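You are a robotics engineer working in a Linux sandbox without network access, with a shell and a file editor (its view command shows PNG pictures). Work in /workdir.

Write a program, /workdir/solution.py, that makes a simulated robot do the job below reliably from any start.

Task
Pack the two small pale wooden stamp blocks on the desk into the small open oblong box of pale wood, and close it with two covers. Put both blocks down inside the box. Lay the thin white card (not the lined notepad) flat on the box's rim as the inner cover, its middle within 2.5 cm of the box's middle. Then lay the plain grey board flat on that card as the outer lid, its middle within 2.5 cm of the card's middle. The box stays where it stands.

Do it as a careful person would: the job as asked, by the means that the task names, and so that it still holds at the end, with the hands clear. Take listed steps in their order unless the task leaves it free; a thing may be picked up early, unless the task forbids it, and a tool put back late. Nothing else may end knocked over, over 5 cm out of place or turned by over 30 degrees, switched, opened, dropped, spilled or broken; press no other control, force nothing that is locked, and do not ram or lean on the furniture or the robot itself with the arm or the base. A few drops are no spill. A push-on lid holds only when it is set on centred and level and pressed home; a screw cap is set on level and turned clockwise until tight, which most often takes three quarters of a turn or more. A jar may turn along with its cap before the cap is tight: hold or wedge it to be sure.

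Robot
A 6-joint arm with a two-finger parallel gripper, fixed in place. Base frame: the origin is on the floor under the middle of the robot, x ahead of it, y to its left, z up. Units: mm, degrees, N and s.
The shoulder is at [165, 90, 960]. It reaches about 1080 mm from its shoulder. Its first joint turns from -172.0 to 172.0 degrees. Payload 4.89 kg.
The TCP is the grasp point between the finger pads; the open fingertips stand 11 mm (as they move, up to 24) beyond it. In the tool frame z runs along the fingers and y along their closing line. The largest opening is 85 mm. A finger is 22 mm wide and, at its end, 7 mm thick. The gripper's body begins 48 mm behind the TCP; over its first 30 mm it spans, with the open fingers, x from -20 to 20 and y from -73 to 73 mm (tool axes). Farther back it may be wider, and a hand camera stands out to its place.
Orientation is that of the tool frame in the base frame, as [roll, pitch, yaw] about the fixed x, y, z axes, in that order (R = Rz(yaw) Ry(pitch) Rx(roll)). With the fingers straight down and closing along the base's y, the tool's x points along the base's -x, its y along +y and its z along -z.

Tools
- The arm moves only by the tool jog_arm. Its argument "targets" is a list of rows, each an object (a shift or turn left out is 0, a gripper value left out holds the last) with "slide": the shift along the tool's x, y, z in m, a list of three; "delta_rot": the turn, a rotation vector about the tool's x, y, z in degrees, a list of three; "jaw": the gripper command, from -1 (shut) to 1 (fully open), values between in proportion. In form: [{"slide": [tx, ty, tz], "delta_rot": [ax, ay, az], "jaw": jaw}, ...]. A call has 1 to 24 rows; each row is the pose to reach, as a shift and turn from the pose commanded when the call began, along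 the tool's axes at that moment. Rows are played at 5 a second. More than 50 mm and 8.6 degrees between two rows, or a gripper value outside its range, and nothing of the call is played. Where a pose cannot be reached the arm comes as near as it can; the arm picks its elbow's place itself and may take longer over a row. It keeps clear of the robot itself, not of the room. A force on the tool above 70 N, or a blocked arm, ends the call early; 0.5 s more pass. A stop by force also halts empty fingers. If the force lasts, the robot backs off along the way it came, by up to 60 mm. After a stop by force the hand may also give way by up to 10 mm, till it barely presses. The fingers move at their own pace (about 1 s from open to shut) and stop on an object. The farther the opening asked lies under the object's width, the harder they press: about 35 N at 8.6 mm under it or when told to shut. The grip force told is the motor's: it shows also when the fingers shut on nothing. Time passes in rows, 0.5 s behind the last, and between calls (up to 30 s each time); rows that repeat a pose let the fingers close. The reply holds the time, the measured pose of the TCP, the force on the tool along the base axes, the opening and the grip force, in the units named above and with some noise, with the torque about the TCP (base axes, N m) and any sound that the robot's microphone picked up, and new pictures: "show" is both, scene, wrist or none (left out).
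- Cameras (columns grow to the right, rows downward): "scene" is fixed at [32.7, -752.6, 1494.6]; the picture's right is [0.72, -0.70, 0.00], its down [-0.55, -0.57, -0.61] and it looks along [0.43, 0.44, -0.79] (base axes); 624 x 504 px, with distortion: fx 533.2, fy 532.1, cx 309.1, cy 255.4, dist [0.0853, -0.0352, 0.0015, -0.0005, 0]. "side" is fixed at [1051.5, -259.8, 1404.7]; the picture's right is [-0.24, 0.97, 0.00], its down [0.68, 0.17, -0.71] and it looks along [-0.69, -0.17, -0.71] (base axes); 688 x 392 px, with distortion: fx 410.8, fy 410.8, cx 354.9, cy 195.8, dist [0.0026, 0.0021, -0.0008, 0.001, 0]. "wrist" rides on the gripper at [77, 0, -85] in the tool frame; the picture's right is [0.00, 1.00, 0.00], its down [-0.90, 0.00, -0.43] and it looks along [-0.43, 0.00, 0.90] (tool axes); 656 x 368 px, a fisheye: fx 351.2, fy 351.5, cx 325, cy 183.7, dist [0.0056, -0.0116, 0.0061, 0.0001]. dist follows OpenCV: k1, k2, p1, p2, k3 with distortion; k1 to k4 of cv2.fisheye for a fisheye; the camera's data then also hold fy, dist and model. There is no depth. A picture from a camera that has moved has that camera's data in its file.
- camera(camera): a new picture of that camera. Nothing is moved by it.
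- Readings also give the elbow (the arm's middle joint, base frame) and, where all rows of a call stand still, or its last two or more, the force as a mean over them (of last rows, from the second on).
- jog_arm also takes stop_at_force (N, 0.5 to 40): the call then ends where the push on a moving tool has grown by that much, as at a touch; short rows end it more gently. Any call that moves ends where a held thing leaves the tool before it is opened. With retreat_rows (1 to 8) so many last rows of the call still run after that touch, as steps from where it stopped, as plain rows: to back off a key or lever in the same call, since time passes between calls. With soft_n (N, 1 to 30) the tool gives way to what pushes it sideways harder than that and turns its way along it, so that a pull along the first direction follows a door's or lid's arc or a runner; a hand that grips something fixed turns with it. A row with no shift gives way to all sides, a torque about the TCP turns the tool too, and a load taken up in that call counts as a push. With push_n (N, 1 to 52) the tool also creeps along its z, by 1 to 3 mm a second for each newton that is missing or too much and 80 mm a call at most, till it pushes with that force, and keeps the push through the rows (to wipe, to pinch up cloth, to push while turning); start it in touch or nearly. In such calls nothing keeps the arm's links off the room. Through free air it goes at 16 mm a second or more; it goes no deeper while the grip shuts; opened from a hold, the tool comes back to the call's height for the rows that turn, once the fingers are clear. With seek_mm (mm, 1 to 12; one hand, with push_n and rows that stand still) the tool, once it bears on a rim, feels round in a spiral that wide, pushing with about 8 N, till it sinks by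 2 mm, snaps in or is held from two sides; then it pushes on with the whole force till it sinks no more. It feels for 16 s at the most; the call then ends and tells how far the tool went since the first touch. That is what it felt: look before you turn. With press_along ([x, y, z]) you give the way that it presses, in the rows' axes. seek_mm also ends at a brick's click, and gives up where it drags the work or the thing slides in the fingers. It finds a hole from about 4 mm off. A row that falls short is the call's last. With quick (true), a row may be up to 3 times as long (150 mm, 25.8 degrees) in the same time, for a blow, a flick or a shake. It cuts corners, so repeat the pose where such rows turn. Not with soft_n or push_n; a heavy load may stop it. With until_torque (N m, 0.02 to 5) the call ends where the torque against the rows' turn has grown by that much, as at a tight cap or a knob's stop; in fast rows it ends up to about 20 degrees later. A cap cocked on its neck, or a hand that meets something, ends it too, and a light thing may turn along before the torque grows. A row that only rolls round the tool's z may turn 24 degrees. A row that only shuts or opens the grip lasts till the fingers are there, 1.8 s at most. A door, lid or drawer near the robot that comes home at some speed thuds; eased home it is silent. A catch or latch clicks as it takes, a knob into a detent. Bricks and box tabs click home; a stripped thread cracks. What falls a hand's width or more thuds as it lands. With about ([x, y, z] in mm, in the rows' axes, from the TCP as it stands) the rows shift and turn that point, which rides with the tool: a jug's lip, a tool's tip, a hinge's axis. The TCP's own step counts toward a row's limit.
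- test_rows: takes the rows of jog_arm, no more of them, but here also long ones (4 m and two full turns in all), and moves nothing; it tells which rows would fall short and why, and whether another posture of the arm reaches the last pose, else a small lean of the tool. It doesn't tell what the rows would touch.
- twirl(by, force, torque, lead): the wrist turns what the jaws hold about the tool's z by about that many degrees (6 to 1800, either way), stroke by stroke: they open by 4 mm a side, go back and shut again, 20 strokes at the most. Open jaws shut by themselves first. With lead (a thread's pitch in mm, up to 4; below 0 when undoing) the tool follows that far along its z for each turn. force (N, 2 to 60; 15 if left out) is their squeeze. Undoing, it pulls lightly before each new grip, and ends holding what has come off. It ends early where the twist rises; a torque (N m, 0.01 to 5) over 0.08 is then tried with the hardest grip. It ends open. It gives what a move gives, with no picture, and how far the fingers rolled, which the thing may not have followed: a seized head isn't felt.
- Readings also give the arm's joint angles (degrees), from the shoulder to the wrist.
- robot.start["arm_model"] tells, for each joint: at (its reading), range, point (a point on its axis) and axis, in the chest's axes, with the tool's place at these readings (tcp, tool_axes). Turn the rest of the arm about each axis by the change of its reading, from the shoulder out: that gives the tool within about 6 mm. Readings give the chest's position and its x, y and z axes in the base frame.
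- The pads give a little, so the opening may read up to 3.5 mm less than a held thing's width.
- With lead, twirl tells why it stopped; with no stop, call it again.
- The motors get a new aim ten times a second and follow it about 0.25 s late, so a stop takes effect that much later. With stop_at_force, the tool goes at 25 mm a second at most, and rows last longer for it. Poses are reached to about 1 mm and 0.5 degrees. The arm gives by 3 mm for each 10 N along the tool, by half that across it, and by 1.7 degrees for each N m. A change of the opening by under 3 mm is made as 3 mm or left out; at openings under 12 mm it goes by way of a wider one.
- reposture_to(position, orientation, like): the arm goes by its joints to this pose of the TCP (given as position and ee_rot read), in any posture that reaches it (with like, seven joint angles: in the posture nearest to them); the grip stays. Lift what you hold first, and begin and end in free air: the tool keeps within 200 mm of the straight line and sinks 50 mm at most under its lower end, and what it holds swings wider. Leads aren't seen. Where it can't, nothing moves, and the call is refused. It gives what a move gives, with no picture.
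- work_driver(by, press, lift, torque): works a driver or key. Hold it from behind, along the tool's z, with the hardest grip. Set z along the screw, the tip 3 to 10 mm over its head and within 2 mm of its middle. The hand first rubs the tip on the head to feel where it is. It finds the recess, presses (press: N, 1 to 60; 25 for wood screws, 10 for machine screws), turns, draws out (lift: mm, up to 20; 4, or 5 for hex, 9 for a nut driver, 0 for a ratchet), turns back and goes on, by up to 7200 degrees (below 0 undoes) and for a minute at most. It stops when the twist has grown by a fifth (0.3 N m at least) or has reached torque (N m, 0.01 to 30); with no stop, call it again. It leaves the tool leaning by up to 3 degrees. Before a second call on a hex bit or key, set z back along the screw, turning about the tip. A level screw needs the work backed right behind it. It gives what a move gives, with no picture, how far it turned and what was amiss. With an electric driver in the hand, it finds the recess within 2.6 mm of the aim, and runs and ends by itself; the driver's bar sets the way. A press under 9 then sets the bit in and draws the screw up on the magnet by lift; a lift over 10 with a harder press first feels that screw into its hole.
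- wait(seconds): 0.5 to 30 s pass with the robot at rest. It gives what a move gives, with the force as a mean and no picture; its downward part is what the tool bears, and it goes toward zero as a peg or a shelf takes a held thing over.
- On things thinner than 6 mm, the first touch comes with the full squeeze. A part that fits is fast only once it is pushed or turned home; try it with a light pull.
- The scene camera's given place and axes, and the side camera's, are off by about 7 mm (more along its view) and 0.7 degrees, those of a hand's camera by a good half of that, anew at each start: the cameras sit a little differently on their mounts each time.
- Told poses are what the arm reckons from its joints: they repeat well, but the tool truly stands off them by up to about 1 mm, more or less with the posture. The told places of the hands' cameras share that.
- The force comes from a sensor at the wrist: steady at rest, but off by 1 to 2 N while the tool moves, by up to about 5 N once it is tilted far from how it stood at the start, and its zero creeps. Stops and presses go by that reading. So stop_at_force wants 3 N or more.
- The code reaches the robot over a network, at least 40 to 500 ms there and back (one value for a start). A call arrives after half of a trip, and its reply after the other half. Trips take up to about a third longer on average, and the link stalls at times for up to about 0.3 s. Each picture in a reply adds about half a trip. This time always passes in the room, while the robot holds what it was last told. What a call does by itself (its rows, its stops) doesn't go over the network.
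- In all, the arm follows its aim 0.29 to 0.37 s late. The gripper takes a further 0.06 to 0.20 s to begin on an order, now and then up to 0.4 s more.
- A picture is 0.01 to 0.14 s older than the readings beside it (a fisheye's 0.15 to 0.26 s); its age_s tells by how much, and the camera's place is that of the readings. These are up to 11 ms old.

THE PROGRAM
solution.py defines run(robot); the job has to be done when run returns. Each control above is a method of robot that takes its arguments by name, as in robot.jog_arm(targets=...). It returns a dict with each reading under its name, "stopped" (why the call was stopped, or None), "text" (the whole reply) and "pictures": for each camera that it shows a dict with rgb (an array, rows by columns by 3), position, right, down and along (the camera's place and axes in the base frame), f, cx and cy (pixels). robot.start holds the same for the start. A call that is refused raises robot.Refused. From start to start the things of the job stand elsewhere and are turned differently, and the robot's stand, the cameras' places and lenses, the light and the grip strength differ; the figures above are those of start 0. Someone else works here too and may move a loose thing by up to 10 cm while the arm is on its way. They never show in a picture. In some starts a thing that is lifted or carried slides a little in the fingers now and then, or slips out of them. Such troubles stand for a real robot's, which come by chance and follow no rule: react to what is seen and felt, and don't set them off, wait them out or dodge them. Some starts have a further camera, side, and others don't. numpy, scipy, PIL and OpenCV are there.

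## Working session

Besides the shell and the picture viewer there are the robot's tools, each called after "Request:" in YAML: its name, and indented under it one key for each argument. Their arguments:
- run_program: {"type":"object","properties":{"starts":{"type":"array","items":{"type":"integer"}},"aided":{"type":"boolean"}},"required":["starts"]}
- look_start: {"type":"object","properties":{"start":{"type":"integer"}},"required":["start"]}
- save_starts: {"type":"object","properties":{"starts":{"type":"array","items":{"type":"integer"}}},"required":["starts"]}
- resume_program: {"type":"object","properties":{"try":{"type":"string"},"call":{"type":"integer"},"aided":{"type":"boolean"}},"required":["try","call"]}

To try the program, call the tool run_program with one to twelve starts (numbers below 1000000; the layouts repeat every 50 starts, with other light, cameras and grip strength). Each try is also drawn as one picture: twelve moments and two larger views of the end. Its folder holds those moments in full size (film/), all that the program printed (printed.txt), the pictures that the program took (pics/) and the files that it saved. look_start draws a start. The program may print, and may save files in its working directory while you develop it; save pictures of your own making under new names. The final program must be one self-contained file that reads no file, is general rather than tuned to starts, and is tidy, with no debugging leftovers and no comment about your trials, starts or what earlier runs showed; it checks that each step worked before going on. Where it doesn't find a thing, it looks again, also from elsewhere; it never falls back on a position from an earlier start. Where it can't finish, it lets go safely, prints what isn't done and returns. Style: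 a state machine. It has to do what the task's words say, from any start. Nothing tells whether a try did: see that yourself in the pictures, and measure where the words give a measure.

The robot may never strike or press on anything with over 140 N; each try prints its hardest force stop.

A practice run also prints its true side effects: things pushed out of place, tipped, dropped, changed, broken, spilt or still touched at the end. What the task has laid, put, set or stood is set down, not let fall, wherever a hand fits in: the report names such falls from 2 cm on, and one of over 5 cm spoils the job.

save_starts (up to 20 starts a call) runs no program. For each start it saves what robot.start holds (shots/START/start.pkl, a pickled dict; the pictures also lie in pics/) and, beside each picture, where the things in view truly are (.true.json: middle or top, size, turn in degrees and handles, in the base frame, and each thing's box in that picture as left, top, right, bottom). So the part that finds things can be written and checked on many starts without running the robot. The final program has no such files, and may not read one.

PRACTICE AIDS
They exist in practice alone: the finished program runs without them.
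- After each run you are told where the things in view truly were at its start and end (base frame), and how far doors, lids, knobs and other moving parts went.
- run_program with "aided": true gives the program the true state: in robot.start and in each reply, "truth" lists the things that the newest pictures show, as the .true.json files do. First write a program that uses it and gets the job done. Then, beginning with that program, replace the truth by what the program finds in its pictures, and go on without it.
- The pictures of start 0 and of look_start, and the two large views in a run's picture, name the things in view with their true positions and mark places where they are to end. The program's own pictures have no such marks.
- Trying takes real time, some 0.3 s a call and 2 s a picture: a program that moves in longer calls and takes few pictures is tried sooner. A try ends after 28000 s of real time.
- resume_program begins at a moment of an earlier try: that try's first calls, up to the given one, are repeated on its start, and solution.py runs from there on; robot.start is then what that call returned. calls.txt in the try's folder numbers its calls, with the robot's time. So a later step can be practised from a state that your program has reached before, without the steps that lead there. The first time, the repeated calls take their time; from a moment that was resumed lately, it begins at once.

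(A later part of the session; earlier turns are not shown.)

```bash
cd /workdir && cat src/d_scene.py src/e_plan.py
```

```text
class Scene:
    """What is known of the desk and of the things of the job."""

    def __init__(self):
        self.desk = Desk()
        self.mount = np.zeros(6)    # the hand camera's true seat
        self.box = None
        self.lying, self.laid = {}, {}      # the covers on the desk and on the box, by shape
        self.loose, self.packed = [], []    # the stamps on the desk and in the box
        self.phantoms = []          # where a stamp was sought from close by in vain

    def things(self, *but):
        known = [self.box, *self.lying.values(), *self.laid.values(), *self.loose, *self.packed]
        return [thing for thing in known if thing is not None and thing not in but]

    def support(self, shape):
        return self.laid[CARD] if shape is BOARD else self.box

    def prepare(self, views):
        for view in views:
            view.seat(self.mount)
            view.lay_flat(self.desk)
        return views

    def read_edge(self, views):
        edge = find_edge(views, self.desk.z)
        if edge is None:
            raise Trouble("the desk's front edge is not to be seen")
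        self.desk.edge_y, self.desk.yaw = edge

    def read_desk(self, views):
        """Find the camera's seat, the desk's edge and the tall things from the overview."""
        desk = self.desk
        self.read_edge(self.prepare(views)[:2])
        large = self.pick_out(self.prepare(views[:1]), [BOX, CARD, BOARD])
        self.mount, large = calibrate(views, desk, list(large.values()), self.mount)
        self.read_edge(self.prepare(views))
        shade = find_lamp_part(views, desk.area((250, 950), (100, 500), 8), SHADE_RADIUS, desk.z + SHADE_RIM)
        if shade is None:
            raise Trouble("the lamp is not to be seen")
        desk.shade = shade
        around = shade + grid(span(130, 8), span(130, 8))
        foot = find_lamp_part(self.prepare(views), around, FOOT_RADIUS, desk.z + FOOT_HEIGHT / 2)
        desk.foot = shade if foot is None else foot
        desk.sorter_x = find_sorter(views, desk, large)

    def pick_out(self, views, shapes, screens=()):
        """Large things anywhere on the desk, by shape; the best match is taken first."""
        spots, found = self.desk.area((-100, 950), (0, 330), 6), {}
        matches = [search(views, self.desk, shape, spots, self.desk.z, screens) for shape in shapes]
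        for match in sorted(filter(None, matches), key=lambda thing: -thing.score):
            if any(match.gap_to(other) < 70 for other in found.values()):
                match = search(views, self.desk, match.shape, spots, self.desk.z, [*screens, *found.values()])
            if match:
                found[match.shape] = match
        return found

    def seek_stamp(self, views, spots, screens):
        """The best match of a stamp on the desk or, failing a sure one, on a cover that lies there."""
        matches = [search_stamp(views, self.desk, spots, self.desk.z, screens)]
        if not matches[0] or matches[0].score < SURE_MATCH:
            for cover in self.lying.values():
                near = spots[cover.distance(np.insert(spots, 2, cover.top, 1)) < 20]
                matches.append(search_stamp(views, self.desk, near, cover.top, screens))
        return best_of(matches)

    def read_stamps(self, views, screens):
        """The likeliest places of the stamps that are not in the box yet; the one farther from the lamp first."""
        spots, found = self.desk.area((self.desk.sorter_x + 15, 950), (0, 380), 5), []
        for _ in range(2 - len(self.packed)):
            matches = (self.seek_stamp(views, spots, [*screens, *found, *more]) for more in (self.phantoms, []))
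            found += islice(filter(None, matches), 1)
            for stamp in found:
                spots = spots[np.linalg.norm(spots - stamp.xy, axis=1) > STAMP.width]
        return sorted(found, key=lambda stamp: (stamp.score < GOOD_MATCH, -np.linalg.norm(stamp.xy - self.desk.shade)))

    def read_things(self, views):
        """Find afresh what lies on the desk and on the box."""
        self.laid = self.read_laid(views) if len(self.packed) == 2 else {}
        wanted = [shape for shape in (CARD, BOARD) if shape not in self.laid] + [BOX] * (not self.laid)
        found = self.pick_out(views, wanted, [self.box, *self.laid.values()] if self.laid else [])
        found = {shape: sharpen(views, self.desk, thing) for shape, thing in found.items()}
        if not self.laid:
            if BOX not in found:
                raise Trouble("the box is not to be seen")
            self.box = found.pop(BOX)
        self.lying = found
        self.loose = self.read_stamps(views, [self.box])

    def read_laid(self, views):
        """The covers that lie on the box; the board hides most of the card."""
        spots = self.box.xy + grid(span(70, 5), span(70, 5))
        board = search(views, self.desk, BOARD, spots, self.box.top + CARD.height)
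        if board and board.score > GOOD_MATCH and CARD in self.laid:
            return {CARD: self.laid[CARD], BOARD: board}
        card = search(views, self.desk, CARD, spots, self.box.top)
        return {CARD: card} if card and card.score > GOOD_MATCH else {}

    def read_packed(self, views):
        """The stamps that show in the box."""
        self.packed = [stamp for stamp in find_packed(views[0], self.box) if stamp.score > 0.6]
        return self.packed

    def screens(self, thing):
        """What may hide a thing, or be taken for it."""
        return [other for other in self.things(thing, *self.packed) if other.top > thing.top - 1 or other in self.loose]

    def confirm(self, view, thing):
        """Whether a close view, which shows only a part of a thing, has it still in its place."""
        poses = [thing.x, thing.y, thing.yaw] + grid(span(4, 2), span(4, 2), span(2, 1))
        sight = self.prepare([view])[0].free(self.screens(thing))
        return rate([view], [sight], self.desk, thing.shape, poses, thing.foot, 3.5, True).max() > GOOD_MATCH

    def recognise(self, views, thing):
        """Find a known thing again, near its last place, and note where it is now."""
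        screens, spots = self.screens(thing), around(thing, 110.0)
        if thing in self.loose:
            match = self.seek_stamp(views, spots, screens)
        else:
            match = search(views, self.desk, thing.shape, spots, thing.foot, screens, thing.yaw)
        if not match or match.score < FAIR_MATCH:
            return None
        match = sharpen(views, self.desk, match, screens)
        self.update(thing, match)
        return match

    def update(self, old, new):
        if self.box is old:
            self.box = new
        self.loose = [new if stamp is old else stamp for stamp in self.loose]
        for covers in (self.lying, self.laid):
            if covers.get(old.shape) is old:
                covers[old.shape] = new

    def set_height(self, z):
        for thing in self.things():
            self.update(thing, replace(thing, foot=thing.foot + z - self.desk.z))
        self.desk.z = z

    def recalibrate(self, views):
        things = self.things()
        self.mount, fitted = calibrate(self.prepare(views), self.desk, things, self.mount)
        for old, new in zip(things, fitted):
            self.update(old, new)


# ---------------------------------------------------------------- planning

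MARGIN = 3.0            # the least gap that a plan may leave to anything
LEANS = (0, 8, -8, 14, -14, 20, -20, 25, -25, 30, -30, 35, 39, 43, 46, 49, 52)
APPROACH = 65.0         # how far before its work the hand lines up
RELEASE = 5.0           # by how much the jaws open to let a stamp go
SLOT = STAMP.width + RELEASE + 2 * FINGER_THICK + 8.0    # the length of box needed to set a stamp down
TAKE_OPENING = 30.0
OVERHANG, BITE = 26.0, 15.0     # how far a cover is slid over the edge, and how much of it is gripped
SWINGS = (0, 7, -7, 14, -14)    # of the level hand from square to the cover's edge
LONGEST_SLIDE = 150.0           # a cover is looked at again after that far


@dataclass(frozen=True)
class Hold:
    """A thing as it lay when the hand took it, the hand's pose then, and the width between the pads."""
    thing: Thing
    pose: Pose
    width: float

    def load(self):
        return self.pose.local(self.thing.lattice(5))

    def pose_for(self, goal):
        """The hand's pose that puts the thing in the place of goal."""
        middle = self.thing.point()
        return self.pose.turned(middle, UP, goal.yaw - self.thing.yaw).shifted(goal.point() - middle)

    def tumbled(self):
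        """The hold on a tipped stamp after a quarter turn that brings its rubber nearer to the desk."""
        old = self.thing
        new = replace(old, shape=STAMP_ON_SIDE if old.shape is STAMP_ON_BACK else STAMP,
                      yaw=old.yaw + (90 if old.shape is STAMP_ON_END else 0))
        pose = self.pose.turned(old.point(height=old.shape.height / 2), heading(old.yaw), -90)
        return Hold(new, pose.shifted((new.top - old.top) / 2 * UP), self.width)


def fingertips_at(point, axes, opening):
    """The pose that brings the middle of the fingertips' lowest edge to a point."""
    pads = np.vstack([finger_spheres(opening, side)[0][:, :3] for side in (-1, 1)]) @ axes.T
    return Pose(point - pads[pads[:, 2] < pads[:, 2].min() + 0.1].mean(0), axes)


@dataclass(frozen=True)
class Pinch:
    """A way to take a stamp from above."""
    quarter: int            # over which of its four sides the camera stands
    lean: float
    shift: float = 0.0      # of the fingers from its middle toward that side, as a share of the way
    skew: float = 0.0       # by how much the closing jaws turn the stamp
    play: float = 16.0      # by how much the jaws stand wider than needed
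    tumble: bool = False    # whether the hand swings over with the stamp, to right it

    def sizes(self, stamp):
        """The stamp's extent toward the camera and between the jaws."""
        return (stamp.shape.length, stamp.shape.width)[::-1 if self.quarter % 2 else 1]

    def opening(self, stamp):
        skew = np.radians(abs(self.skew))
        return (self.sizes(stamp)[1] + 2 * FINGER_HALF * np.sin(skew)) / np.cos(skew) + self.play

    def hold(self, stamp):
        (length, width), aim = self.sizes(stamp), stamp.yaw + 90 * self.quarter
        axes = hand_down(aim + self.skew, self.lean)
        if self.tumble:
            tips = stamp.point(height=stamp.shape.height / 2) - 1.5 * axes[:, 2]
        else:
            height = 8.0 + FINGER_HALF * abs(axes[2, 0])
            beyond = (STAMP.height - height) * np.tan(np.radians(self.lean))
            tips = stamp.point(height=height) + (self.shift * length / 2 - beyond) * heading(aim)
        return Hold(moved(stamp, [0, 0, self.skew]), Pose(tips - fingertip(width) * axes[:, 2], axes), width)

    def has_room(self, stamp, obstacles):
        pose = self.hold(stamp).pose
        return Room(obstacles, self.opening(stamp)).allows(MARGIN, pose, pose.back(APPROACH))

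    def carried(self, hold):
        return hold.tumbled() if self.tumble else hold


PINCHES = [Pinch(quarter, lean, shift, skew, play) for quarter, lean, shift, (skew, play)
           in product(range(4), LEANS, (0.0, 0.6, 0.85), ((0, 16), (0, 9), (13, 8), (-13, 8), (27, 8), (-27, 8)))
           if (shift < 0.8 or lean > 30) and (abs(skew) < 20 or quarter % 2 == 0)]
TUMBLES = [Pinch(quarter, lean, tumble=True) for quarter, lean in ((3, 45), (1, -45), (3, 36), (1, -54))]


def roll_cost(pose):
    """Small for poses in which the wrist is not turned far."""
    found = posture(pose, False)
    return abs(found[0][5]) / 20 if found else np.inf


def looking_opening(flipped):
    """Open fingers hide least, but a level hand gets about better with them half shut."""
    return TAKE_OPENING if flipped else JAW_OPEN


def viewpoints(scene, thing, distance, flipped):
    """Poses from which the hand camera has a thing in sight, the best first."""
    room = Room([scene.desk], looking_opening(flipped), flipped=flipped)
    target = thing.point(height=thing.shape.height)
    if flipped:
        hands = [hand_level(scene.desk.yaw + aim, pitch) for aim, pitch in product((-90, -70, -50), (35, 50, 65, 80))]
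    else:
        hands = [hand_down(scene.desk.yaw + aim, lean) for aim, lean in product(range(0, 360, 45), (0, 12, 24, 36))]
    ranked = []
    for axes, angle, farther in product(hands, (13.0, 24.0), (0.0, 70.0)):
        sight = axes @ turn([0, -1, 0], angle) @ UP
        pose = Pose(target - (distance + farther) * sight - axes @ CAMERA, axes)
        if room.clearance(pose) > 15:
            corners = thing.lattice(3, grow=10.0) + 5 * UP
            rays = corners + np.linspace(0.1, 1, 12)[:, None, None] * (pose.world(CAMERA) - corners)
            hidden = (scene.desk.distance(rays).min(0) < 0).mean()
            slant = np.degrees(np.arccos(-sight[2]))
            ranked.append((slant + 150 * hidden + farther / 3 + (0 if flipped else roll_cost(pose)), pose))
    return [pose for _, pose in sorted(ranked, key=lambda entry: entry[0])]


def free_spots(scene, near, but=()):
    """Places on the open desk, well away from everything, the nearest first."""
    desk = scene.desk
    spots = np.array([desk.point(x, depth) for x, depth in grid(np.arange(280, 620, 20), np.arange(70, 230, 20))])
    room = np.min([thing.distance(spots) for thing in scene.things(*but)] + [desk.distance(spots + 150 * UP) - 40], 0)
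    cost = np.linalg.norm(spots[:, :2] - near, axis=1) + 10 * np.maximum(75 - room, 0)
    return spots[np.argsort(cost)[:40]]


def free_stretch(box, stamp):
    """The longer of the two stretches that a stamp leaves free along the box: (stamp's end, wall's end)."""
    along = box.local(stamp.point())[0]
    side = 1.0 if along > 0 else -1.0
    return along - side * stamp.reach(heading(box.yaw)), -side * (BOX.length / 2 - BOX_WALL)


def slots(scene):
    """Where a stamp may be let go in the box, and where the hand goes in and out for it; the lowest first.

    The first stamp goes toward the lamp, which leaves the hand the freer end.
    """
    box = scene.box
    if scene.packed:
        face, wall = free_stretch(box, scene.packed[0])
        alongs = [((face + wall) / 2 + shift,) * 2 for shift in (0.0, -3.0 * np.sign(wall))]
    else:
        side = np.copysign(1.0, (scene.desk.shade - box.xy) @ heading(box.yaw)[:2])
        alongs = [(6 * side, 6 * side), (6 * side, -20 * side)]
    return [[box.point(along, 0, BOX_FLOOR + height) for along in pair] for pair in alongs for height in (0, 3, 6)]


def plan_set_down(scene, hold, places):
    """(goal, entry) for the held stamp at the first of the places that the hand gets to, or None.

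    A stamp that is still tipped goes where it can be righted.
    """
    for spot, entry in places:
        if spot[2] > scene.desk.z + 1:
            others, yaws = [Pit(scene.box), *scene.packed], (90, -90)
        else:
            others, yaws = [thing for thing in scene.things() if thing.gap_to(hold.thing) > 0], (90, -90, 0, 180)
        room = Room([scene.desk, *others], hold.width + RELEASE)
        goals = [hold.thing.at(spot, scene.box.yaw + yaw) for yaw in yaws]
        for goal in sorted(goals[:2], key=lambda place: roll_cost(hold.pose_for(place))) + goals[2:]:
            pose, low = hold.pose_for(goal), hold.pose_for(goal.at(entry))
            if (room.allows(MARGIN, pose, pose.shifted(20 * UP)) and room.allows(MARGIN, low, low.shifted(APPROACH * UP))
                    and (goal.shape is STAMP or sum(pinch.has_room(goal, room.obstacles) for pinch in TUMBLES) > 1)):
                return goal, entry
    return None


def plan_stamp(scene, stamp, start, failed):
    """(pinch, places) for a stamp: the slots in the box if one pinch serves at both ends, else free spots.

    A tipped stamp is righted first.  A pinch whose fingers come down where those of
    two failed holds did is the last choice.
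    """
    inside, aside, choices = slots(scene), [(spot, spot) for spot in free_spots(scene, stamp.xy, [stamp])], []
    for pinch in PINCHES if stamp.shape is STAMP else PINCHES + TUMBLES:
        hold = pinch.hold(stamp)
        failures = sum(old.thing.gap_to(stamp) < 10 and old.width == hold.width for old in failed) // 2
        cost = abs(pinch.lean) + roll_cost(hold.pose) + 45 * pinch.shift + 3 * abs(pinch.skew) - pinch.play
        choices.append((failures, not pinch.tumble, cost, pinch, aside))
        if stamp.shape is STAMP and hold.width == STAMP.width and not pinch.skew:
            choices.append((failures, False, cost, pinch, inside))
    for *_, pinch, places in sorted(choices, key=lambda choice: choice[:3]):
        if pinch.has_room(stamp, [scene.desk, *scene.things(stamp)]):
            hold, room = pinch.hold(stamp), Room([scene.desk, *scene.things()], pinch.opening(stamp))
            if (plan_set_down(scene, pinch.carried(hold), places)
                    and room.route(start, hold.pose.back(APPROACH), scene.desk.inward, 40.0)):
                return pinch, places
    raise Trouble("the hand cannot get at a stamp")


def plan_shove(scene):
    """The poses between which the shut fingers push the packed stamp to the box's end."""
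    box, stamp = scene.box, scene.packed[0]
    face, wall = free_stretch(box, stamp)
    side, room = -np.sign(wall), Room([scene.desk, Pit(box)], 0.0)
    last = BOX.length / 2 - BOX_WALL - 3.5 - 2 * stamp.reach(heading(box.yaw)) - FINGER_THICK
    for height, lean, aim, gap in product((8.0, 12.0), LEANS, (90, -90), (7.0, 4.5)):
        axes = hand_down(box.yaw + aim, lean)
        centred = (FINGER_HALF * np.sign(lean) * axes[0:2, 0] @ heading(box.yaw + aim)[:2]
                   - 20 * np.tan(np.radians(lean))) * heading(box.yaw + aim)
        start, end = (fingertips_at(box.point(along, 0, BOX_FLOOR + height) + centred, axes, 0.0)
                      for along in (face - side * (FINGER_THICK + gap), side * last))
        if room.clearance(end) > MARGIN and room.allows(MARGIN, start, start.shifted(APPROACH * UP)):
            return start, end
    raise Trouble("the fingers cannot get into the box")


def edge_hold(desk, cover, swing):
    """A level hold on a cover from the robot's side, swung by some angle from square to its edge."""
    askew = wrap(cover.yaw - desk.yaw, 90)
    aim = desk.yaw - 90 + (askew if abs(askew) < 15 else 0) + swing
    way, thickness = heading(aim), cover.shape.height
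    place = cover.point(height=thickness / 2) - (cover.radius(way) - BITE + fingertip(thickness)) * way
    return Hold(cover, Pose(place, hand_level(aim)), thickness)


def plan_take(scene, cover, others, spare=0.0, swings=SWINGS):
    """A hold by which a level hand gets round the cover's overhang and can lift it; or None."""
    room = Room([scene.desk, *others], TAKE_OPENING, flipped=True)
    above = np.vstack([cover.lattice(9) + height * UP for height in (0, 25, 50)])
    if all(other.distance(above).min() > 2.0 + spare for other in others if other.top > cover.top + 5):
        for swing in swings:
            hold = edge_hold(scene.desk, cover, swing)
            if room.clearance(hold.pose, hold.pose.back(BITE + 20), hold.pose.shifted(90 * UP)) > 3.5 + spare:
                return hold
    return None


def plan_press(scene, cover, shift):
    """A hold by which two fingertips, well inside the cover's outline, slide it by shift; or None."""
    desk, half = scene.desk, np.array([cover.shape.length, cover.shape.width]) / 2
    for lean, opening, aside, aim in product(LEANS, (60.0, 30.0), (0.0, 25.0), (90, 0, 180, 270)):
        press = cover.point(height=cover.shape.height) + aside * heading(desk.yaw)
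        pose = fingertips_at(press, hand_down(desk.yaw + aim, lean), opening)
        tips = pose.world(grid([-FINGER_HALF, FINGER_HALF], [-opening / 2 - 7, opening / 2 + 7], [fingertip(opening)]))
        if (np.abs(cover.local(tips)[:, :2]) < half - 15).all() and desk.depth(tips + shift).min() > 5:
            way = [pose.shifted(height * UP + part * shift) for height in (10, APPROACH) for part in np.linspace(0, 1, 6)]
            if Room([desk, *scene.things(cover)], opening).clearance(*way) > 8.0:
                return Hold(cover, pose, opening)
    return None


def plan_slide(scene, cover):
    """(hold, shift) for the next straight stretch on a cover's way to a place where it can be taken."""
    desk, others = scene.desk, scene.things(cover)

    def gap(spot):
        rim = cover.at(spot).lattice(9)
        return min(desk.distance(rim + 30 * UP).min() - 10, *(other.distance(rim).min() for other in others))

    def station_cost(spot):
        """Squarer holds and smaller overhangs cost less; a spot that will not do costs infinitely much."""
        for swing in SWINGS if gap(spot) > 12 else ():
            if all(plan_take(scene, cover.at(spot + error * heading(desk.yaw)), others, 3.0, [swing])
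                   for error in (-12, 12)):
                return 12 * abs(swing) - 3 * desk.depth(spot)
        return np.inf

    def is_free(way):
        return all(gap(spot) > least for one, two in zip(way, way[1:])
                   for spot in np.linspace(one, two, int(np.linalg.norm(two - one) / 12) + 2))

    def length(way):
        return np.linalg.norm(np.diff(way, axis=0), axis=1).sum() + 30 * len(way)

    depths = np.arange(cover.radius(desk.inward) - OVERHANG, 24.0, -6.5)
    stations = [desk.point(x, depth) for x, depth in product((cover.x, *range(285, 800, 15)), depths)]
    corners = [[]] + [[desk.point(x, depth)] for x, depth in grid(np.arange(200, 700, 40), np.arange(90, 260, 30))]
    ways = [(cost, [cover.point(), *corner, station]) for station in stations
            if (cost := station_cost(station)) < np.inf for corner in corners]
    least = min(gap(cover.point()) - 1.5, 8.0)
    ways = (way for _, way in sorted(ways, key=lambda entry: entry[0] + length(entry[1]))[:900])
    for way in islice(filter(is_free, ways), 30):
        shift = way[1] - way[0]
        shift /= np.ceil(np.linalg.norm(shift) / LONGEST_SLIDE + 1e-6)
        hold = plan_press(scene, cover, shift)
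        if hold:
            return hold, shift
    raise Trouble(f"there is no way to slide the {cover.shape.name} to the edge")


def pose_over_box(scene, hold, goal, pitch):
    """(pose, opening) that holds a cover just over its goal, tipped by pitch about its support's far edge; or None.

    At that opening the lower finger is free of the cover once it lies flat.
    """
    support, level = scene.support(goal.shape), hold.pose_for(goal).shifted(1.5 * UP)
    way = level.axes[:, 2]
    far_edge = support.point(height=support.shape.height + 1.5) + support.reach(way) * way
    pose = level.turned(far_edge, np.cross(UP, way), pitch)
    raised = ((far_edge - goal.point()) @ way + goal.radius(way)) * np.sin(np.radians(pitch))
    opening = min(hold.width + 14 + 2 * raised, JAW_OPEN)
    obstacles = [scene.desk, *scene.things(hold.thing)]
    if (Room(obstacles, hold.width, flipped=True).clearance(pose, pose.shifted(30 * UP)) > MARGIN
            and Room([scene.desk], hold.width, hold.load(), True).clearance(pose) > MARGIN
            and Room(obstacles, opening, flipped=True).clearance(pose, pose.shifted(-40 * way)) > MARGIN):
        return pose, opening
    return None


def plan_lay(scene, hold):
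    """(pose, opening, goal) to lay the held cover as square, level and central as the hand can.

    The card lies along the box and the board across it, a little toward the hand:
    that leaves the lower finger room beside what bears them.
    """
    cover, support = hold.thing, scene.support(hold.thing.shape)
    aim = bearing(hold.pose.axes[:, 2])
    spin = wrap(support.yaw + (90 if cover.shape is BOARD else 0) - cover.yaw, 180)
    for askew, pitch, short in sorted(product(span(88, 4), range(0, 28, 3), (5, 9, 13)),
                                      key=lambda choice: abs(choice[0]) + choice[1] + 3 * choice[2]):
        middle = support.point(height=support.shape.height) - short * heading(aim + spin + askew)
        goal = cover.at(middle, cover.yaw + spin + askew)
        found = pose_over_box(scene, hold, goal, pitch)
        if found:
            return *found, goal
    raise Trouble(f"the hand cannot bring the {cover.shape.name} over the box")


def plan_retake(scene, cover):
    """(hold, pose, opening) to take a cover off the box again."""
    for swing, pitch in product(SWINGS, range(0, 16, 3)):
        hold = edge_hold(scene.desk, cover, swing)
        found = pose_over_box(scene, hold, cover, pitch)
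        if found:
            return hold, *found
    raise Trouble(f"the {cover.shape.name} lies off the middle, where the hand cannot take it")
```

```bash
cd /workdir && cat src/f_arm.py src/g_job.py; cat dev/hook.py; cat dev/sum.sh dev/ed.py dev/g7.py
```

```text
# ---------------------------------------------------------------- moving

ROWS = 23       # poses in one call; the last one is repeated to let the arm settle


class Arm:
    """Moves the TCP through poses that are given in the base frame."""

    def __init__(self, robot):
        self.robot = robot
        self.read(robot.start)

    def read(self, reply):
        self.pose = Pose(np.array(reply["position"], float),
                         Rotation.from_euler("xyz", reply["ee_rot"], degrees=True).as_matrix())
        self.opening = float(np.clip(reply["grip_width"], 0.0, JAW_OPEN))
        self.flipped = reply["joint angles"][5] < 0
        return reply["stopped"]

    def play(self, poses, opening=None, **options):
        """Go through the poses and tell why the arm stopped early, if it did."""
        jaw = {} if opening is None else {"jaw": float(2 * opening / JAW_OPEN - 1)}
        for first in range(0, len(poses), ROWS):
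            part = poses[first:first + ROWS]
            ways = [self.pose.way_to(pose) for pose in part + part[-1:]]
            rows = [{"slide": (shift / 1000).tolist(), "delta_rot": spin.tolist(), **jaw} for shift, spin in ways]
            stopped = self.read(self.robot.jog_arm(targets=rows, **options))
            if stopped:
                return stopped
            shift, spin = self.pose.way_to(part[-1])
            if np.linalg.norm(shift) > 10 or np.linalg.norm(spin) > 4:
                raise Trouble("the arm fell short of a pose")
        return None

    def follow(self, poses, opening=None, **options):
        stopped = self.play(poses, opening, **options)
        if stopped:
            raise Trouble(f"the arm was stopped: {stopped}")

    def move(self, goal, step=20.0, opening=None):
        self.follow(self.pose.line_to(goal, step), opening)

    def feel(self, goal, step, force=4.0):
        """Go straight on until the hand touches something; tell how far short of the goal it is."""
        self.play(self.pose.line_to(goal, step), stop_at_force=force)
        return float(np.linalg.norm(goal.place - self.pose.place))

    def slide(self, shift, force):
        """Go level while pressing down."""
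        way = [self.pose] * 3 + self.pose.line_to(self.pose.shifted(shift), 6.0)
        for first in range(0, len(way), ROWS):
            level = [pose.shifted((self.pose.place[2] - pose.place[2]) * UP) for pose in way[first:first + ROWS]]
            self.follow(level, push_n=force, press_along=(-UP @ self.pose.axes).tolist())

    def grip(self, opening):
        self.play([self.pose], opening)

    def holds(self, width):
        """Shut the jaws, and tell whether they stop on something that wide."""
        self.grip(0.0)
        return max(width - 4.0, 0.4 * width) <= self.opening + 0.01 <= width + 2.5

    def reposture(self, goal, flipped):
        joints = np.insert(posture(goal, flipped)[0], 2, 0.0)
        self.read(self.robot.reposture_to(position=goal.place.tolist(), like=joints.tolist(),
                                          orientation=Rotation.from_matrix(goal.axes).as_euler("xyz", degrees=True).tolist()))
        if self.flipped != flipped:
            raise Trouble("the wrist did not turn over")

    def view(self, load=None):
        picture = self.robot.camera(camera="wrist")["pictures"]["wrist"]
        return View(picture, hand_outlines(self.pose, self.opening) + ([] if load is None else [self.pose.world(load)]))


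# ---------------------------------------------------------------- the job

# High above everything on the desk: (x, y, z, heading of the camera, lean).
OVERVIEW = ((380, -550, 1130, 90, -8), (300, -400, 1165, 90, 0), (560, -440, 1110, 40, -10), (480, -630, 1120, 180, 0))
LOOK_DISTANCE = {"stamp": 200.0, "box": 240.0, "card": 290.0, "board": 310.0}
STEPS = ("first stamp in the box", "second stamp in the box", "card on the box", "board on the card")
WELL_CENTRED = 17.0
MOST_VISITS = 10    # to one state, unless the job gets on meanwhile


class State(Enum):
    MAP_DESK = auto()
    SURVEY = auto()
    CHECK_BOX = auto()
    MAKE_ROOM = auto()
    TAKE_STAMP = auto()
    PUT_STAMP = auto()
    SLIDE_COVER = auto()
    TAKE_COVER = auto()
    LAY_COVER = auto()
    CHECK_COVER = auto()
    RETAKE_COVER = auto()
    RECOVER = auto()
    DONE = auto()


class Job:
    """The state machine: each state is the method of its name and returns the next state."""

    def __init__(self, robot):
        self.arm, self.scene = Arm(robot), Scene()
        self.setbacks = (Trouble, robot.Refused)
        self.visits = Counter()
        self.steps_done = self.most_done = 0
        self.mapped = False
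        self.hold = None        # what the hand carries
        self.retreat = None     # the pose in free air from which the present piece of work began
        self.pinch, self.places = None, []      # how the carried stamp was taken, and where it may go
        self.failed = []        # holds on stamps that came to nothing
        self.doubted = None     # a thing that did not show from close by

    def run(self):
        state = State.MAP_DESK
        while state is not State.DONE and self.visits[state] < MOST_VISITS:
            self.visits[state] += 1
            try:
                state = getattr(self, state.name.lower())()
            except self.setbacks as setback:
                print(f"{state.name}: {setback}")
                state = State.RECOVER
        try:
            self.let_go()
            self.park()
        except self.setbacks as setback:
            print(f"The hand could not be parked: {setback}")
        print("Done." if state is State.DONE else f"Not done: {', '.join(STEPS[self.steps_done:])}.")

    def note_progress(self, steps_done):
        self.steps_done = steps_done
        if steps_done > self.most_done:
            self.most_done = steps_done
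            self.visits.clear()

    # -- getting about and looking

    def travel(self, goal, opening=None):
        """Go to a pose by a free way, and end with that opening; where the way is narrow, empty jaws shut for it."""
        arm, scene, hold = self.arm, self.scene, self.hold
        self.retreat = None
        for width in [arm.opening] if hold else [opening, min(opening, TAKE_OPENING)]:
            room = Room([scene.desk, *scene.things()], width, hold and hold.load(), arm.flipped)
            way = room.route(arm.pose, goal, scene.desk.inward, 25.0 if hold else 42.0)
            if way:
                break
        else:
            raise Trouble("there is no free way for the arm")
        if width < arm.opening - 5:
            arm.grip(width)
        arm.follow(way, None if hold else width)
        self.retreat = goal
        if not hold and width != opening:
            arm.grip(opening)

    def turn_wrist(self, flipped):
        """Change between the posture that points down and the one that holds things level."""
        if self.arm.flipped != flipped:
            hub = self.scene.desk.point(520, -130, 265)
            poses = {False: Pose(hub, hand_down(90)), True: Pose(hub, hand_level(-65))}
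            self.travel(poses[not flipped], TAKE_OPENING)
            self.retreat = None
            self.arm.reposture(poses[flipped], flipped)

    def park(self):
        if self.mapped:
            self.turn_wrist(False)
            self.travel(Pose(self.scene.desk.point(450, -100, 280), hand_down(90)), JAW_OPEN)

    def overview(self):
        arm, views = self.arm, {}
        poses = [Pose(np.array(stop[:3], float), hand_down(*stop[3:])) for stop in OVERVIEW]
        if self.mapped:
            self.turn_wrist(False)
            self.travel(poses[1], JAW_OPEN)
        else:
            arm.move(arm.pose.shifted(max(poses[1].place[2] - arm.pose.place[2], 0) * UP), 40.0, JAW_OPEN)
            arm.move(Pose(poses[1].place, arm.pose.axes), 42.0)
        self.retreat = None
        for index in (1, 2, 0, 3):
            arm.follow(Room([], JAW_OPEN).swing(arm.pose, poses[index], 42.0))
            views[index] = arm.view()
        return [views[index] for index in sorted(views)]

    def look_at(self, thing, attempt=0, distance=None):
        poses = viewpoints(self.scene, thing, distance or LOOK_DISTANCE[thing.shape.name], self.arm.flipped)
        if not poses:
            raise Trouble(f"there is no place from which to see the {thing.shape.name}")
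        self.travel(poses[3 * attempt % len(poses)], looking_opening(self.arm.flipped))
        return self.scene.prepare([self.arm.view(self.hold and self.hold.load())])

    def locate(self, thing, first_attempt=0):
        """Where a thing is now; if one look does not show it, others from elsewhere follow."""
        scene = self.scene
        for attempt in range(first_attempt, first_attempt + 3):
            views = self.look_at(thing, attempt)
            found = scene.recognise(views, thing)
            if found in scene.loose and found.shape is not STAMP:   # it takes two views to tell how it is tipped
                thing, found = found, scene.recognise(views + self.look_at(found, attempt + 1), found)
            if found:
                return found
        if thing in scene.loose:
            scene.phantoms.append(thing)
        raise Trouble(f"the {thing.shape.name} is not where it was")

    def still_there(self, thing):
        """Whether a last look from close by has a thing in its place, or a full look has already settled that doubt."""
        if self.scene.confirm(self.arm.view(), thing) or (self.doubted and self.doubted.gap_to(thing) < 5):
            return True
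        self.doubted = thing
        return False

    def feel_height(self, spot):
        arm, touch = self.arm, fingertips_at(spot, hand_down(90), 0.0)
        self.travel(touch.shifted(APPROACH * UP), 0.0)
        if arm.feel(touch.shifted(10 * UP), 5.0) < 3.0 and arm.feel(touch.shifted(-25 * UP), 1.5) < 1.5:
            raise Trouble("the fingers found no desk")
        height = arm.pose.place[2] - fingertip(0.0)
        arm.move(self.retreat)
        return height

    def let_go(self):
        """Put back what the hand still holds, and get clear."""
        arm, hold = self.arm, self.hold
        if hold and arm.holds(hold.width):
            arm.feel(arm.pose.shifted(15 * UP), 5.0, 15.0)
            self.travel(hold.pose.shifted(APPROACH * UP))
            arm.feel(hold.pose, 4.0)
            arm.grip(hold.width + 12.0)
            if arm.flipped:
                self.retreat = arm.pose.back(BITE + 20)
        self.hold = None
        retreat, self.retreat = self.retreat, None
        if retreat:
            arm.feel(retreat, 5.0, 15.0)

    # -- the states

    def map_desk(self):
        """Learn the desk, feel its height, and calibrate the camera from near by."""
        scene = self.scene
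        views = self.overview()
        scene.read_desk(views)
        scene.read_things(views)
        self.mapped = True
        heights = []
        for x in (450.0, 300.0, 600.0):
            heights.append(self.feel_height(free_spots(scene, np.array([x, scene.desk.edge_y]))[0]))
            if min(heights) < DESK_HEIGHT + 2.0:    # anything higher may be a thing that lies there now
                break
        scene.set_height(min(heights))
        for thing in (scene.box, *scene.loose):
            views += self.look_at(thing)
        scene.recalibrate(views)
        return State.CHECK_BOX

    def survey(self):
        """Look over the whole desk again, and each time from one more new side."""
        scene = self.scene
        views = scene.prepare(self.overview()) + self.look_at(scene.box, self.visits[State.SURVEY], 330.0)
        scene.read_things(views)
        return State.CHECK_COVER if scene.laid else State.CHECK_BOX

    def check_box(self):
        scene = self.scene
        expected = len(scene.packed)
        for attempt in range(3):
            views = self.look_at(scene.box, attempt)
            if scene.recognise(views, scene.box) and len(scene.read_packed(views)) >= expected:
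                break
        else:
            raise Trouble("the box does not hold what it should")
        self.note_progress(len(scene.packed))
        if len(scene.packed) == 2:
            return State.SLIDE_COVER
        if scene.packed and abs(np.subtract(*free_stretch(scene.box, scene.packed[0]))) < SLOT:
            return State.MAKE_ROOM
        return State.TAKE_STAMP

    def make_room(self):
        arm = self.arm
        start, end = plan_shove(self.scene)
        self.travel(start.shifted(APPROACH * UP), 0.0)
        if arm.feel(start, 4.0) > 3.0:
            raise Trouble("the fingers met something on their way into the box")
        arm.feel(end, 2.5)
        arm.move(start, 10.0)
        arm.move(start.shifted(APPROACH * UP))
        return State.CHECK_BOX

    def take_stamp(self):
        arm, scene = self.arm, self.scene
        if not scene.loose:
            raise Trouble("a stamp is missing")
        stamp = self.locate(scene.loose[0], len(self.failed))
        pinch, places = plan_stamp(scene, stamp, arm.pose, self.failed)
        hold, opening = pinch.hold(stamp), pinch.opening(stamp)
        self.travel(hold.pose.back(APPROACH), opening)
        if not self.still_there(stamp):
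            return State.TAKE_STAMP
        self.failed.append(hold)
        arm.move(hold.pose.back(APPROACH - 15))
        if arm.feel(hold.pose, 4.0) > 5.0:
            raise Trouble("the fingers met something beside the stamp")
        if not arm.holds(hold.width):
            arm.grip(opening)
            raise Trouble("the fingers did not close on the stamp")
        self.failed.pop()
        self.hold, self.pinch, self.places = replace(hold, pose=arm.pose), pinch, places
        scene.loose.remove(stamp)
        arm.move(hold.pose.back(APPROACH), 10.0)
        return State.PUT_STAMP

    def put_stamp(self):
        """Lower the stamp till it stands; it may hang lower in the fingers than it was taken."""
        arm, scene, hold = self.arm, self.scene, self.pinch.carried(self.hold)
        goal, entry = plan_set_down(scene, hold, self.places) or (None, None)
        if goal is None:
            raise Trouble("there is no room to set the stamp down")
        inside = goal.foot > scene.desk.z + 1
        pose, low = hold.pose_for(goal), hold.pose_for(goal.at(entry))
        self.travel(low.shifted(APPROACH * UP))
        box = scene.box
        if inside and not scene.confirm(arm.view(hold.load()), box):
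            if self.locate(box).gap_to(box) > 5:
                raise Trouble("the box has been moved")
            self.travel(low.shifted(APPROACH * UP))
        if arm.feel(low.shifted(-2 * UP), 2.5, 3.0) > 19.0:
            raise Trouble("the stamp met something on its way down")
        sideways = pose.place - low.place
        if np.linalg.norm(sideways) > 1.0:
            arm.move(arm.pose.shifted(5 * UP))
            arm.feel(arm.pose.shifted(sideways), 3.0)
            arm.feel(arm.pose.shifted(-5 * UP), 1.5, 3.0)
        arm.grip(hold.width + RELEASE)
        self.hold = None
        (scene.packed if inside else scene.loose).insert(0, goal)
        arm.follow(arm.pose.through([pose.shifted(20 * UP), low.shifted(20 * UP), low.shifted(APPROACH * UP)], 7.0))
        return State.CHECK_BOX if inside else State.TAKE_STAMP

    def next_cover(self):
        shape = BOARD if CARD in self.scene.laid else CARD
        if shape not in self.scene.lying:
            raise Trouble(f"the {shape.name} is missing")
        return self.scene.lying[shape]

    def slide_cover(self):
        """Slide the next cover under two fingertips until it overhangs the desk's edge."""
        arm, scene = self.arm, self.scene
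        self.turn_wrist(False)
        cover = self.locate(self.next_cover())
        if plan_take(scene, cover, scene.things(cover), 1.5):
            return State.TAKE_COVER
        hold, shift = plan_slide(scene, cover)
        self.travel(hold.pose.shifted(APPROACH * UP), hold.width)
        arm.move(hold.pose.shifted(12 * UP))
        if not 2.0 < arm.feel(hold.pose.shifted(-6 * UP), 1.5) < 10.0:
            raise Trouble(f"the fingertips did not come down on the {cover.shape.name}")
        if self.still_there(cover):
            arm.slide(shift, 6.0)
            scene.update(cover, cover.at(cover.point() + shift))
        arm.move(arm.pose.shifted(APPROACH * UP))
        return State.SLIDE_COVER

    def clasp(self, hold, pose, opening):
        """Slip the fingers round a cover's overhang and shut them."""
        arm, name = self.arm, hold.thing.shape.name
        self.travel(pose.shifted(-(BITE + 20) * hold.pose.axes[:, 2]), opening)
        if arm.feel(pose, 4.0, 5.0) > 3.0:
            raise Trouble(f"the fingers met something at the {name}")
        if not arm.holds(hold.width):
            arm.grip(opening)
            raise Trouble(f"the fingers did not close on the {name}")
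        self.hold, self.retreat = hold, None

    def take_cover(self):
        scene = self.scene
        self.turn_wrist(True)
        cover = self.locate(self.next_cover())
        hold = plan_take(scene, cover, scene.things(cover))
        if not hold:
            return State.SLIDE_COVER
        self.clasp(hold, hold.pose.shifted(0.8 * UP), TAKE_OPENING)
        del scene.lying[cover.shape]
        self.arm.move(hold.pose.shifted(85 * UP), 10.0)
        return State.LAY_COVER

    def lay_cover(self):
        arm, scene = self.arm, self.scene
        pose, opening, goal = plan_lay(scene, self.hold)
        self.travel(pose.shifted(30 * UP))
        if arm.feel(pose, 2.5, 5.0) > 4.0:
            raise Trouble(f"the {goal.shape.name} met something on its way down")
        arm.grip(opening)
        self.hold, scene.laid[goal.shape] = None, goal
        self.retreat = arm.pose.shifted(-40 * heading(bearing(pose.axes[:, 2])))
        arm.move(self.retreat, 5.0)
        return State.CHECK_COVER

    def top_cover(self):
        return self.scene.laid.get(BOARD) or self.scene.laid[CARD]

    def check_cover(self):
        self.turn_wrist(False)
        cover = self.locate(self.top_cover())
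        if cover.gap_to(self.scene.support(cover.shape)) > WELL_CENTRED:
            return State.RETAKE_COVER
        self.note_progress(2 + len(self.scene.laid))
        return State.DONE if cover.shape is BOARD else State.SLIDE_COVER

    def retake_cover(self):
        cover = self.top_cover()
        hold, pose, opening = plan_retake(self.scene, cover)
        self.turn_wrist(True)
        self.clasp(hold, pose, opening)
        del self.scene.laid[cover.shape]
        self.arm.move(pose.shifted(30 * UP), 10.0)
        return State.LAY_COVER

    def recover(self):
        self.let_go()
        return State.SURVEY if self.mapped else State.MAP_DESK


def run(robot):
    Job(robot).run()


# ======== dev hook ========
import pickle as _pk, time as _tm, traceback as _tb
_N={'card':'insert card','board':'cover board','box':'wooden box','stamp':'wooden stamp'}
_LOG=open('log.txt','w'); _T={}; _ALL={}; _H={}; _VIEWS=[]; _CALLS=[0]; _NOW=[0.0]
def _log(*a):
    print(*a,file=_LOG,flush=True)
def _err(t):
    if t is None: return 'None'
    s=str(t.shape.rubber and t.shape is not STAMP and (t.shape.height,) or '')+'%s@(%.0f,%.0f,%.0f,y%.0f) s%.2f'%(t.shape.name,t.x,t.y,t.foot,t.yaw,t.score)
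    c=_T.get(_N[t.shape.name])
    if not c: return s
    c=min(c,key=lambda u:np.hypot(u['centre'][0]-t.x,u['centre'][1]-t.y))
    return s+' e(%.1f %.1f %.1f)'%(t.x-c['centre'][0],t.y-c['centre'][1],wrap(t.yaw-c['yaw']-(90 if t.shape is BOARD else 0),180))
class _Spy:
    def __init__(s,r): s._r=r; s.start=r.start; s.Refused=r.Refused; s._note(r.start)
    def _note(s,d):
        new={}
        for t in d.get('truth') or []:
            if t['name'] in _N.values(): new.setdefault(t['name'],[]).append(t)
        for k,v in new.items():
            f=lambda L:[(u['centre'],u['yaw'],u['tilt']) for u in L]
            ch=[x for x in f(v) if x not in f(_T.get(k,[]))]
            job=_JOB[0]; hold=job and job.hold
            if hold and _N[hold.thing.shape.name]==k and 'position' in d:
                P=Pose(np.array(d['position']),Rotation.from_euler('xyz',d['ee_rot'],degrees=True).as_matrix())
                u=min(f(v),key=lambda x:np.linalg.norm(P.place-x[0])); loc=P.local(np.array(u[0]))
                if _H.get('h') is not hold: _H.update(h=hold,loc=hold.pose.local(hold.thing.point(height=hold.thing.shape.height/2)),n=0)
                if np.linalg.norm(loc-_H['loc'])>(2.5 if _H['n'] else 5): _log('** SLID',k,_STATE[0],'#',_CALLS[0],(loc-_H['loc']).round(1),u)
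                _H.update(loc=loc,n=1); ch=[x for x in ch if x!=u]
            for x in ch:
                old=min(f(_ALL.get(k,[])) or [x],key=lambda o:np.linalg.norm(np.subtract(o[0],x[0]))); dist=np.linalg.norm(np.subtract(old[0],x[0]))
                mine=(_STATE[0]=='slide_cover' and 'position' in d and np.linalg.norm(np.subtract(d['position'],x[0]))<95) or _STATE[0]=='make_room' or (k=='wooden stamp' and dist>115)
                _log('** MOVED' if dist>6 and not mine else '      truth',k,x,*(['from',old,_STATE[0],'#',_CALLS[0]] if dist>6 and not mine else []))
            _ALL[k]=v if len(v)>=len(_ALL.get(k,[])) else v+[max(_ALL[k],key=lambda o:np.linalg.norm(np.subtract(o['centre'],v[0]['centre'])))]
        _T.update(new)
    def __getattr__(s,name):
        fn=getattr(s._r,name)
        def call(**kw):
            _CALLS[0]+=1
            d=fn(**kw); _NOW[0]=d.get('t',_NOW[0])
            if 'position' in d:
                _log('   #%d %s n%d %s t%.0f p%s F%s w%.1f q%s %s'%(_CALLS[0],name[:3],len(kw.get('targets',[])),{k:v for k,v in kw.items() if k in('stop_at_force','push_n')} or '',d['t'],d['position'],d['ft_force'],d['grip_width'],[int(x) for x in np.delete(d['joint angles'],2)],(d['stopped'] or '')[:60]))
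                for line in d['text'].split('\n'):
                    if line.split(':')[0] not in ('t','position','ee_rot','ft_force','ft_torque','grip_width','gripper_force','joint angles','elbow','chest position','chest axes','stopped','truth','mean force',"joints allow a turn about the tool's z of") and not line.startswith('stopped in'): _log('      |',line[:200])
            else: _log('   #%d %s'%(_CALLS[0],name))
            s._note(d)
            return d
        return call
def _wrap(cls,name,after):
    old=getattr(cls,name)
    def new(self,*a,**k):
        r=old(self,*a,**k); after(self,r,*a); return r
    setattr(cls,name,new)
_wrap(Scene,'recognise',lambda s,r,v,t:_log('  recognise',t.shape.name,_err(r)))
_wrap(Scene,'read_packed',lambda s,r,v:_log('  packed',*[_err(t) for t in r]))
_wrap(Scene,'read_things',lambda s,r,v:_log('  things',*[_err(t) for t in s.things()]))
_wrap(Scene,'recalibrate',lambda s,r,v:_log('  recal',np.round(s.mount,1),'z',s.desk.z,*[_err(t) for t in s.things()]))
_wrap(Scene,'read_desk',lambda s,r,v:_log('  desk',s.desk,np.round(s.mount,1)))
def _saveview(arm,view,*a):
    import copy
    _VIEWS.append(dict(call=_CALLS[0],state=_STATE[0],place=arm.pose.place,axes=arm.pose.axes,opening=arm.opening,picture=view.picture,parts=view.hand_parts,truth=copy.deepcopy(_T),
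        desk=dict(vars(_JOB[0].scene.desk)),mount=_JOB[0].scene.mount,things=[(t.shape.name,t.x,t.y,t.yaw,t.foot) for t in _JOB[0].scene.things()]))
_wrap(Arm,'view',_saveview)
_STATE=['']; _JOB=[None]; _SEQ=[]
def _state(name):
    old=getattr(Job,name)
    def new(self):
        _STATE[0]=name; _SEQ.append(''.join(w[0] for w in name.split('_')).upper() if name!='check_cover' else 'CC'); _SEQ[-1]=_SEQ[-1]; _log('==',name,'call',_CALLS[0],'t',_NOW[0])
        try: return old(self)
        except self.setbacks as e: _log('!!',repr(e)); raise
    setattr(Job,name,new)
for _s in State:
    if hasattr(Job,_s.name.lower()): _state(_s.name.lower())
def _spyfn(name,show):
    old=globals()[name]
    def new(*a,**k):
        r=old(*a,**k); _log('  ',name,show(r)); return r
    globals()[name]=new
_spyfn('plan_stamp',lambda r:r and r[0])
_wrap(Scene,'confirm',lambda s,r,v,t:_log('  confirm',t.shape.name,r))
_spyfn('plan_slide',lambda r:(r[0].pose.place.round(),r[1].round(),r[0].width,r[0].pose.axes[:,2].round(2),round(bearing(r[0].pose.axes[:,0]))))
_spyfn('plan_lay',lambda r:(r[0].place.round(1),r[0].axes[:,2].round(2),r[1]))
def run(robot):
    t0=_tm.time(); job=_JOB[0]=Job(_Spy(robot))
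    try: job.run()
    except Exception: _log(_tb.format_exc()); print(_tb.format_exc()[-600:])
    _log('SEQ',*_SEQ); print(' '.join(_SEQ),'| t %.0f calls %d pics %d real %.0f'%(_NOW[0],_CALLS[0],len(_VIEWS),_tm.time()-t0))
    _pk.dump(_VIEWS,open('views.pkl','wb'))
#!/bin/bash
# sum.sh run : the notable log lines
grep -v '^   #\|truth\|      |\|== recover\|== check_box\|recognise box\|confirm.*True\|  desk' /workdir/runs/$1/log.txt | cut -c1-${W:-170} | sed -n "${2:-1,200}p"
def sub(f,a,b):
    f='src/'+f+'.py'; s=open(f).read(); assert s.count(a)==1,(f,a,s.count(a)); open(f,'w').write(s.replace(a,b))
def between(f,a,b,new):
    f='src/'+f+'.py'; s=open(f).read(); i=s.index(a); j=s.index(b,i) if b else len(s); open(f,'w').write(s[:i]+new+s[j:])
# re-run the stamp recognition of a run's close views
exec(open('dev/g5.py').read().rsplit("if __name__",1)[0])
for run in sys.argv[1:]:
    out=[]
    for v,w,d in load(run):
        if v['state']=='take_stamp' and v['opening']>80:
            s=mkscene(v,d); s.loose=[k for k in known(v) if k.shape is STAMP and k not in s.packed]; t=s.loose[0]
            m=s.recognise(s.prepare([w]),t)
            u=m and min(v['truth']['wooden stamp'],key=lambda u:np.hypot(u['centre'][0]-m.x,u['centre'][1]-m.y))
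            out.append('#%d '%v['call']+('-' if m is None else '%s%s %.2f (%.0f %.0f)'%(NM[m.shape],'*'*int(m.foot>d.z),m.score,m.x-u['centre'][0],m.y-u['centre'][1])))
    print(run,*out,flush=True)
```

```bash
cd /workdir; grep -c 'confirm box False' runs/01[4-7]*/log.txt | grep -v ':0'; grep -c 'confirm box True' runs/01[4-7]*/log.txt | awk -F: '{s+=$2} END {print s}'
```

```text
runs/017_start34/log.txt:1
56
```

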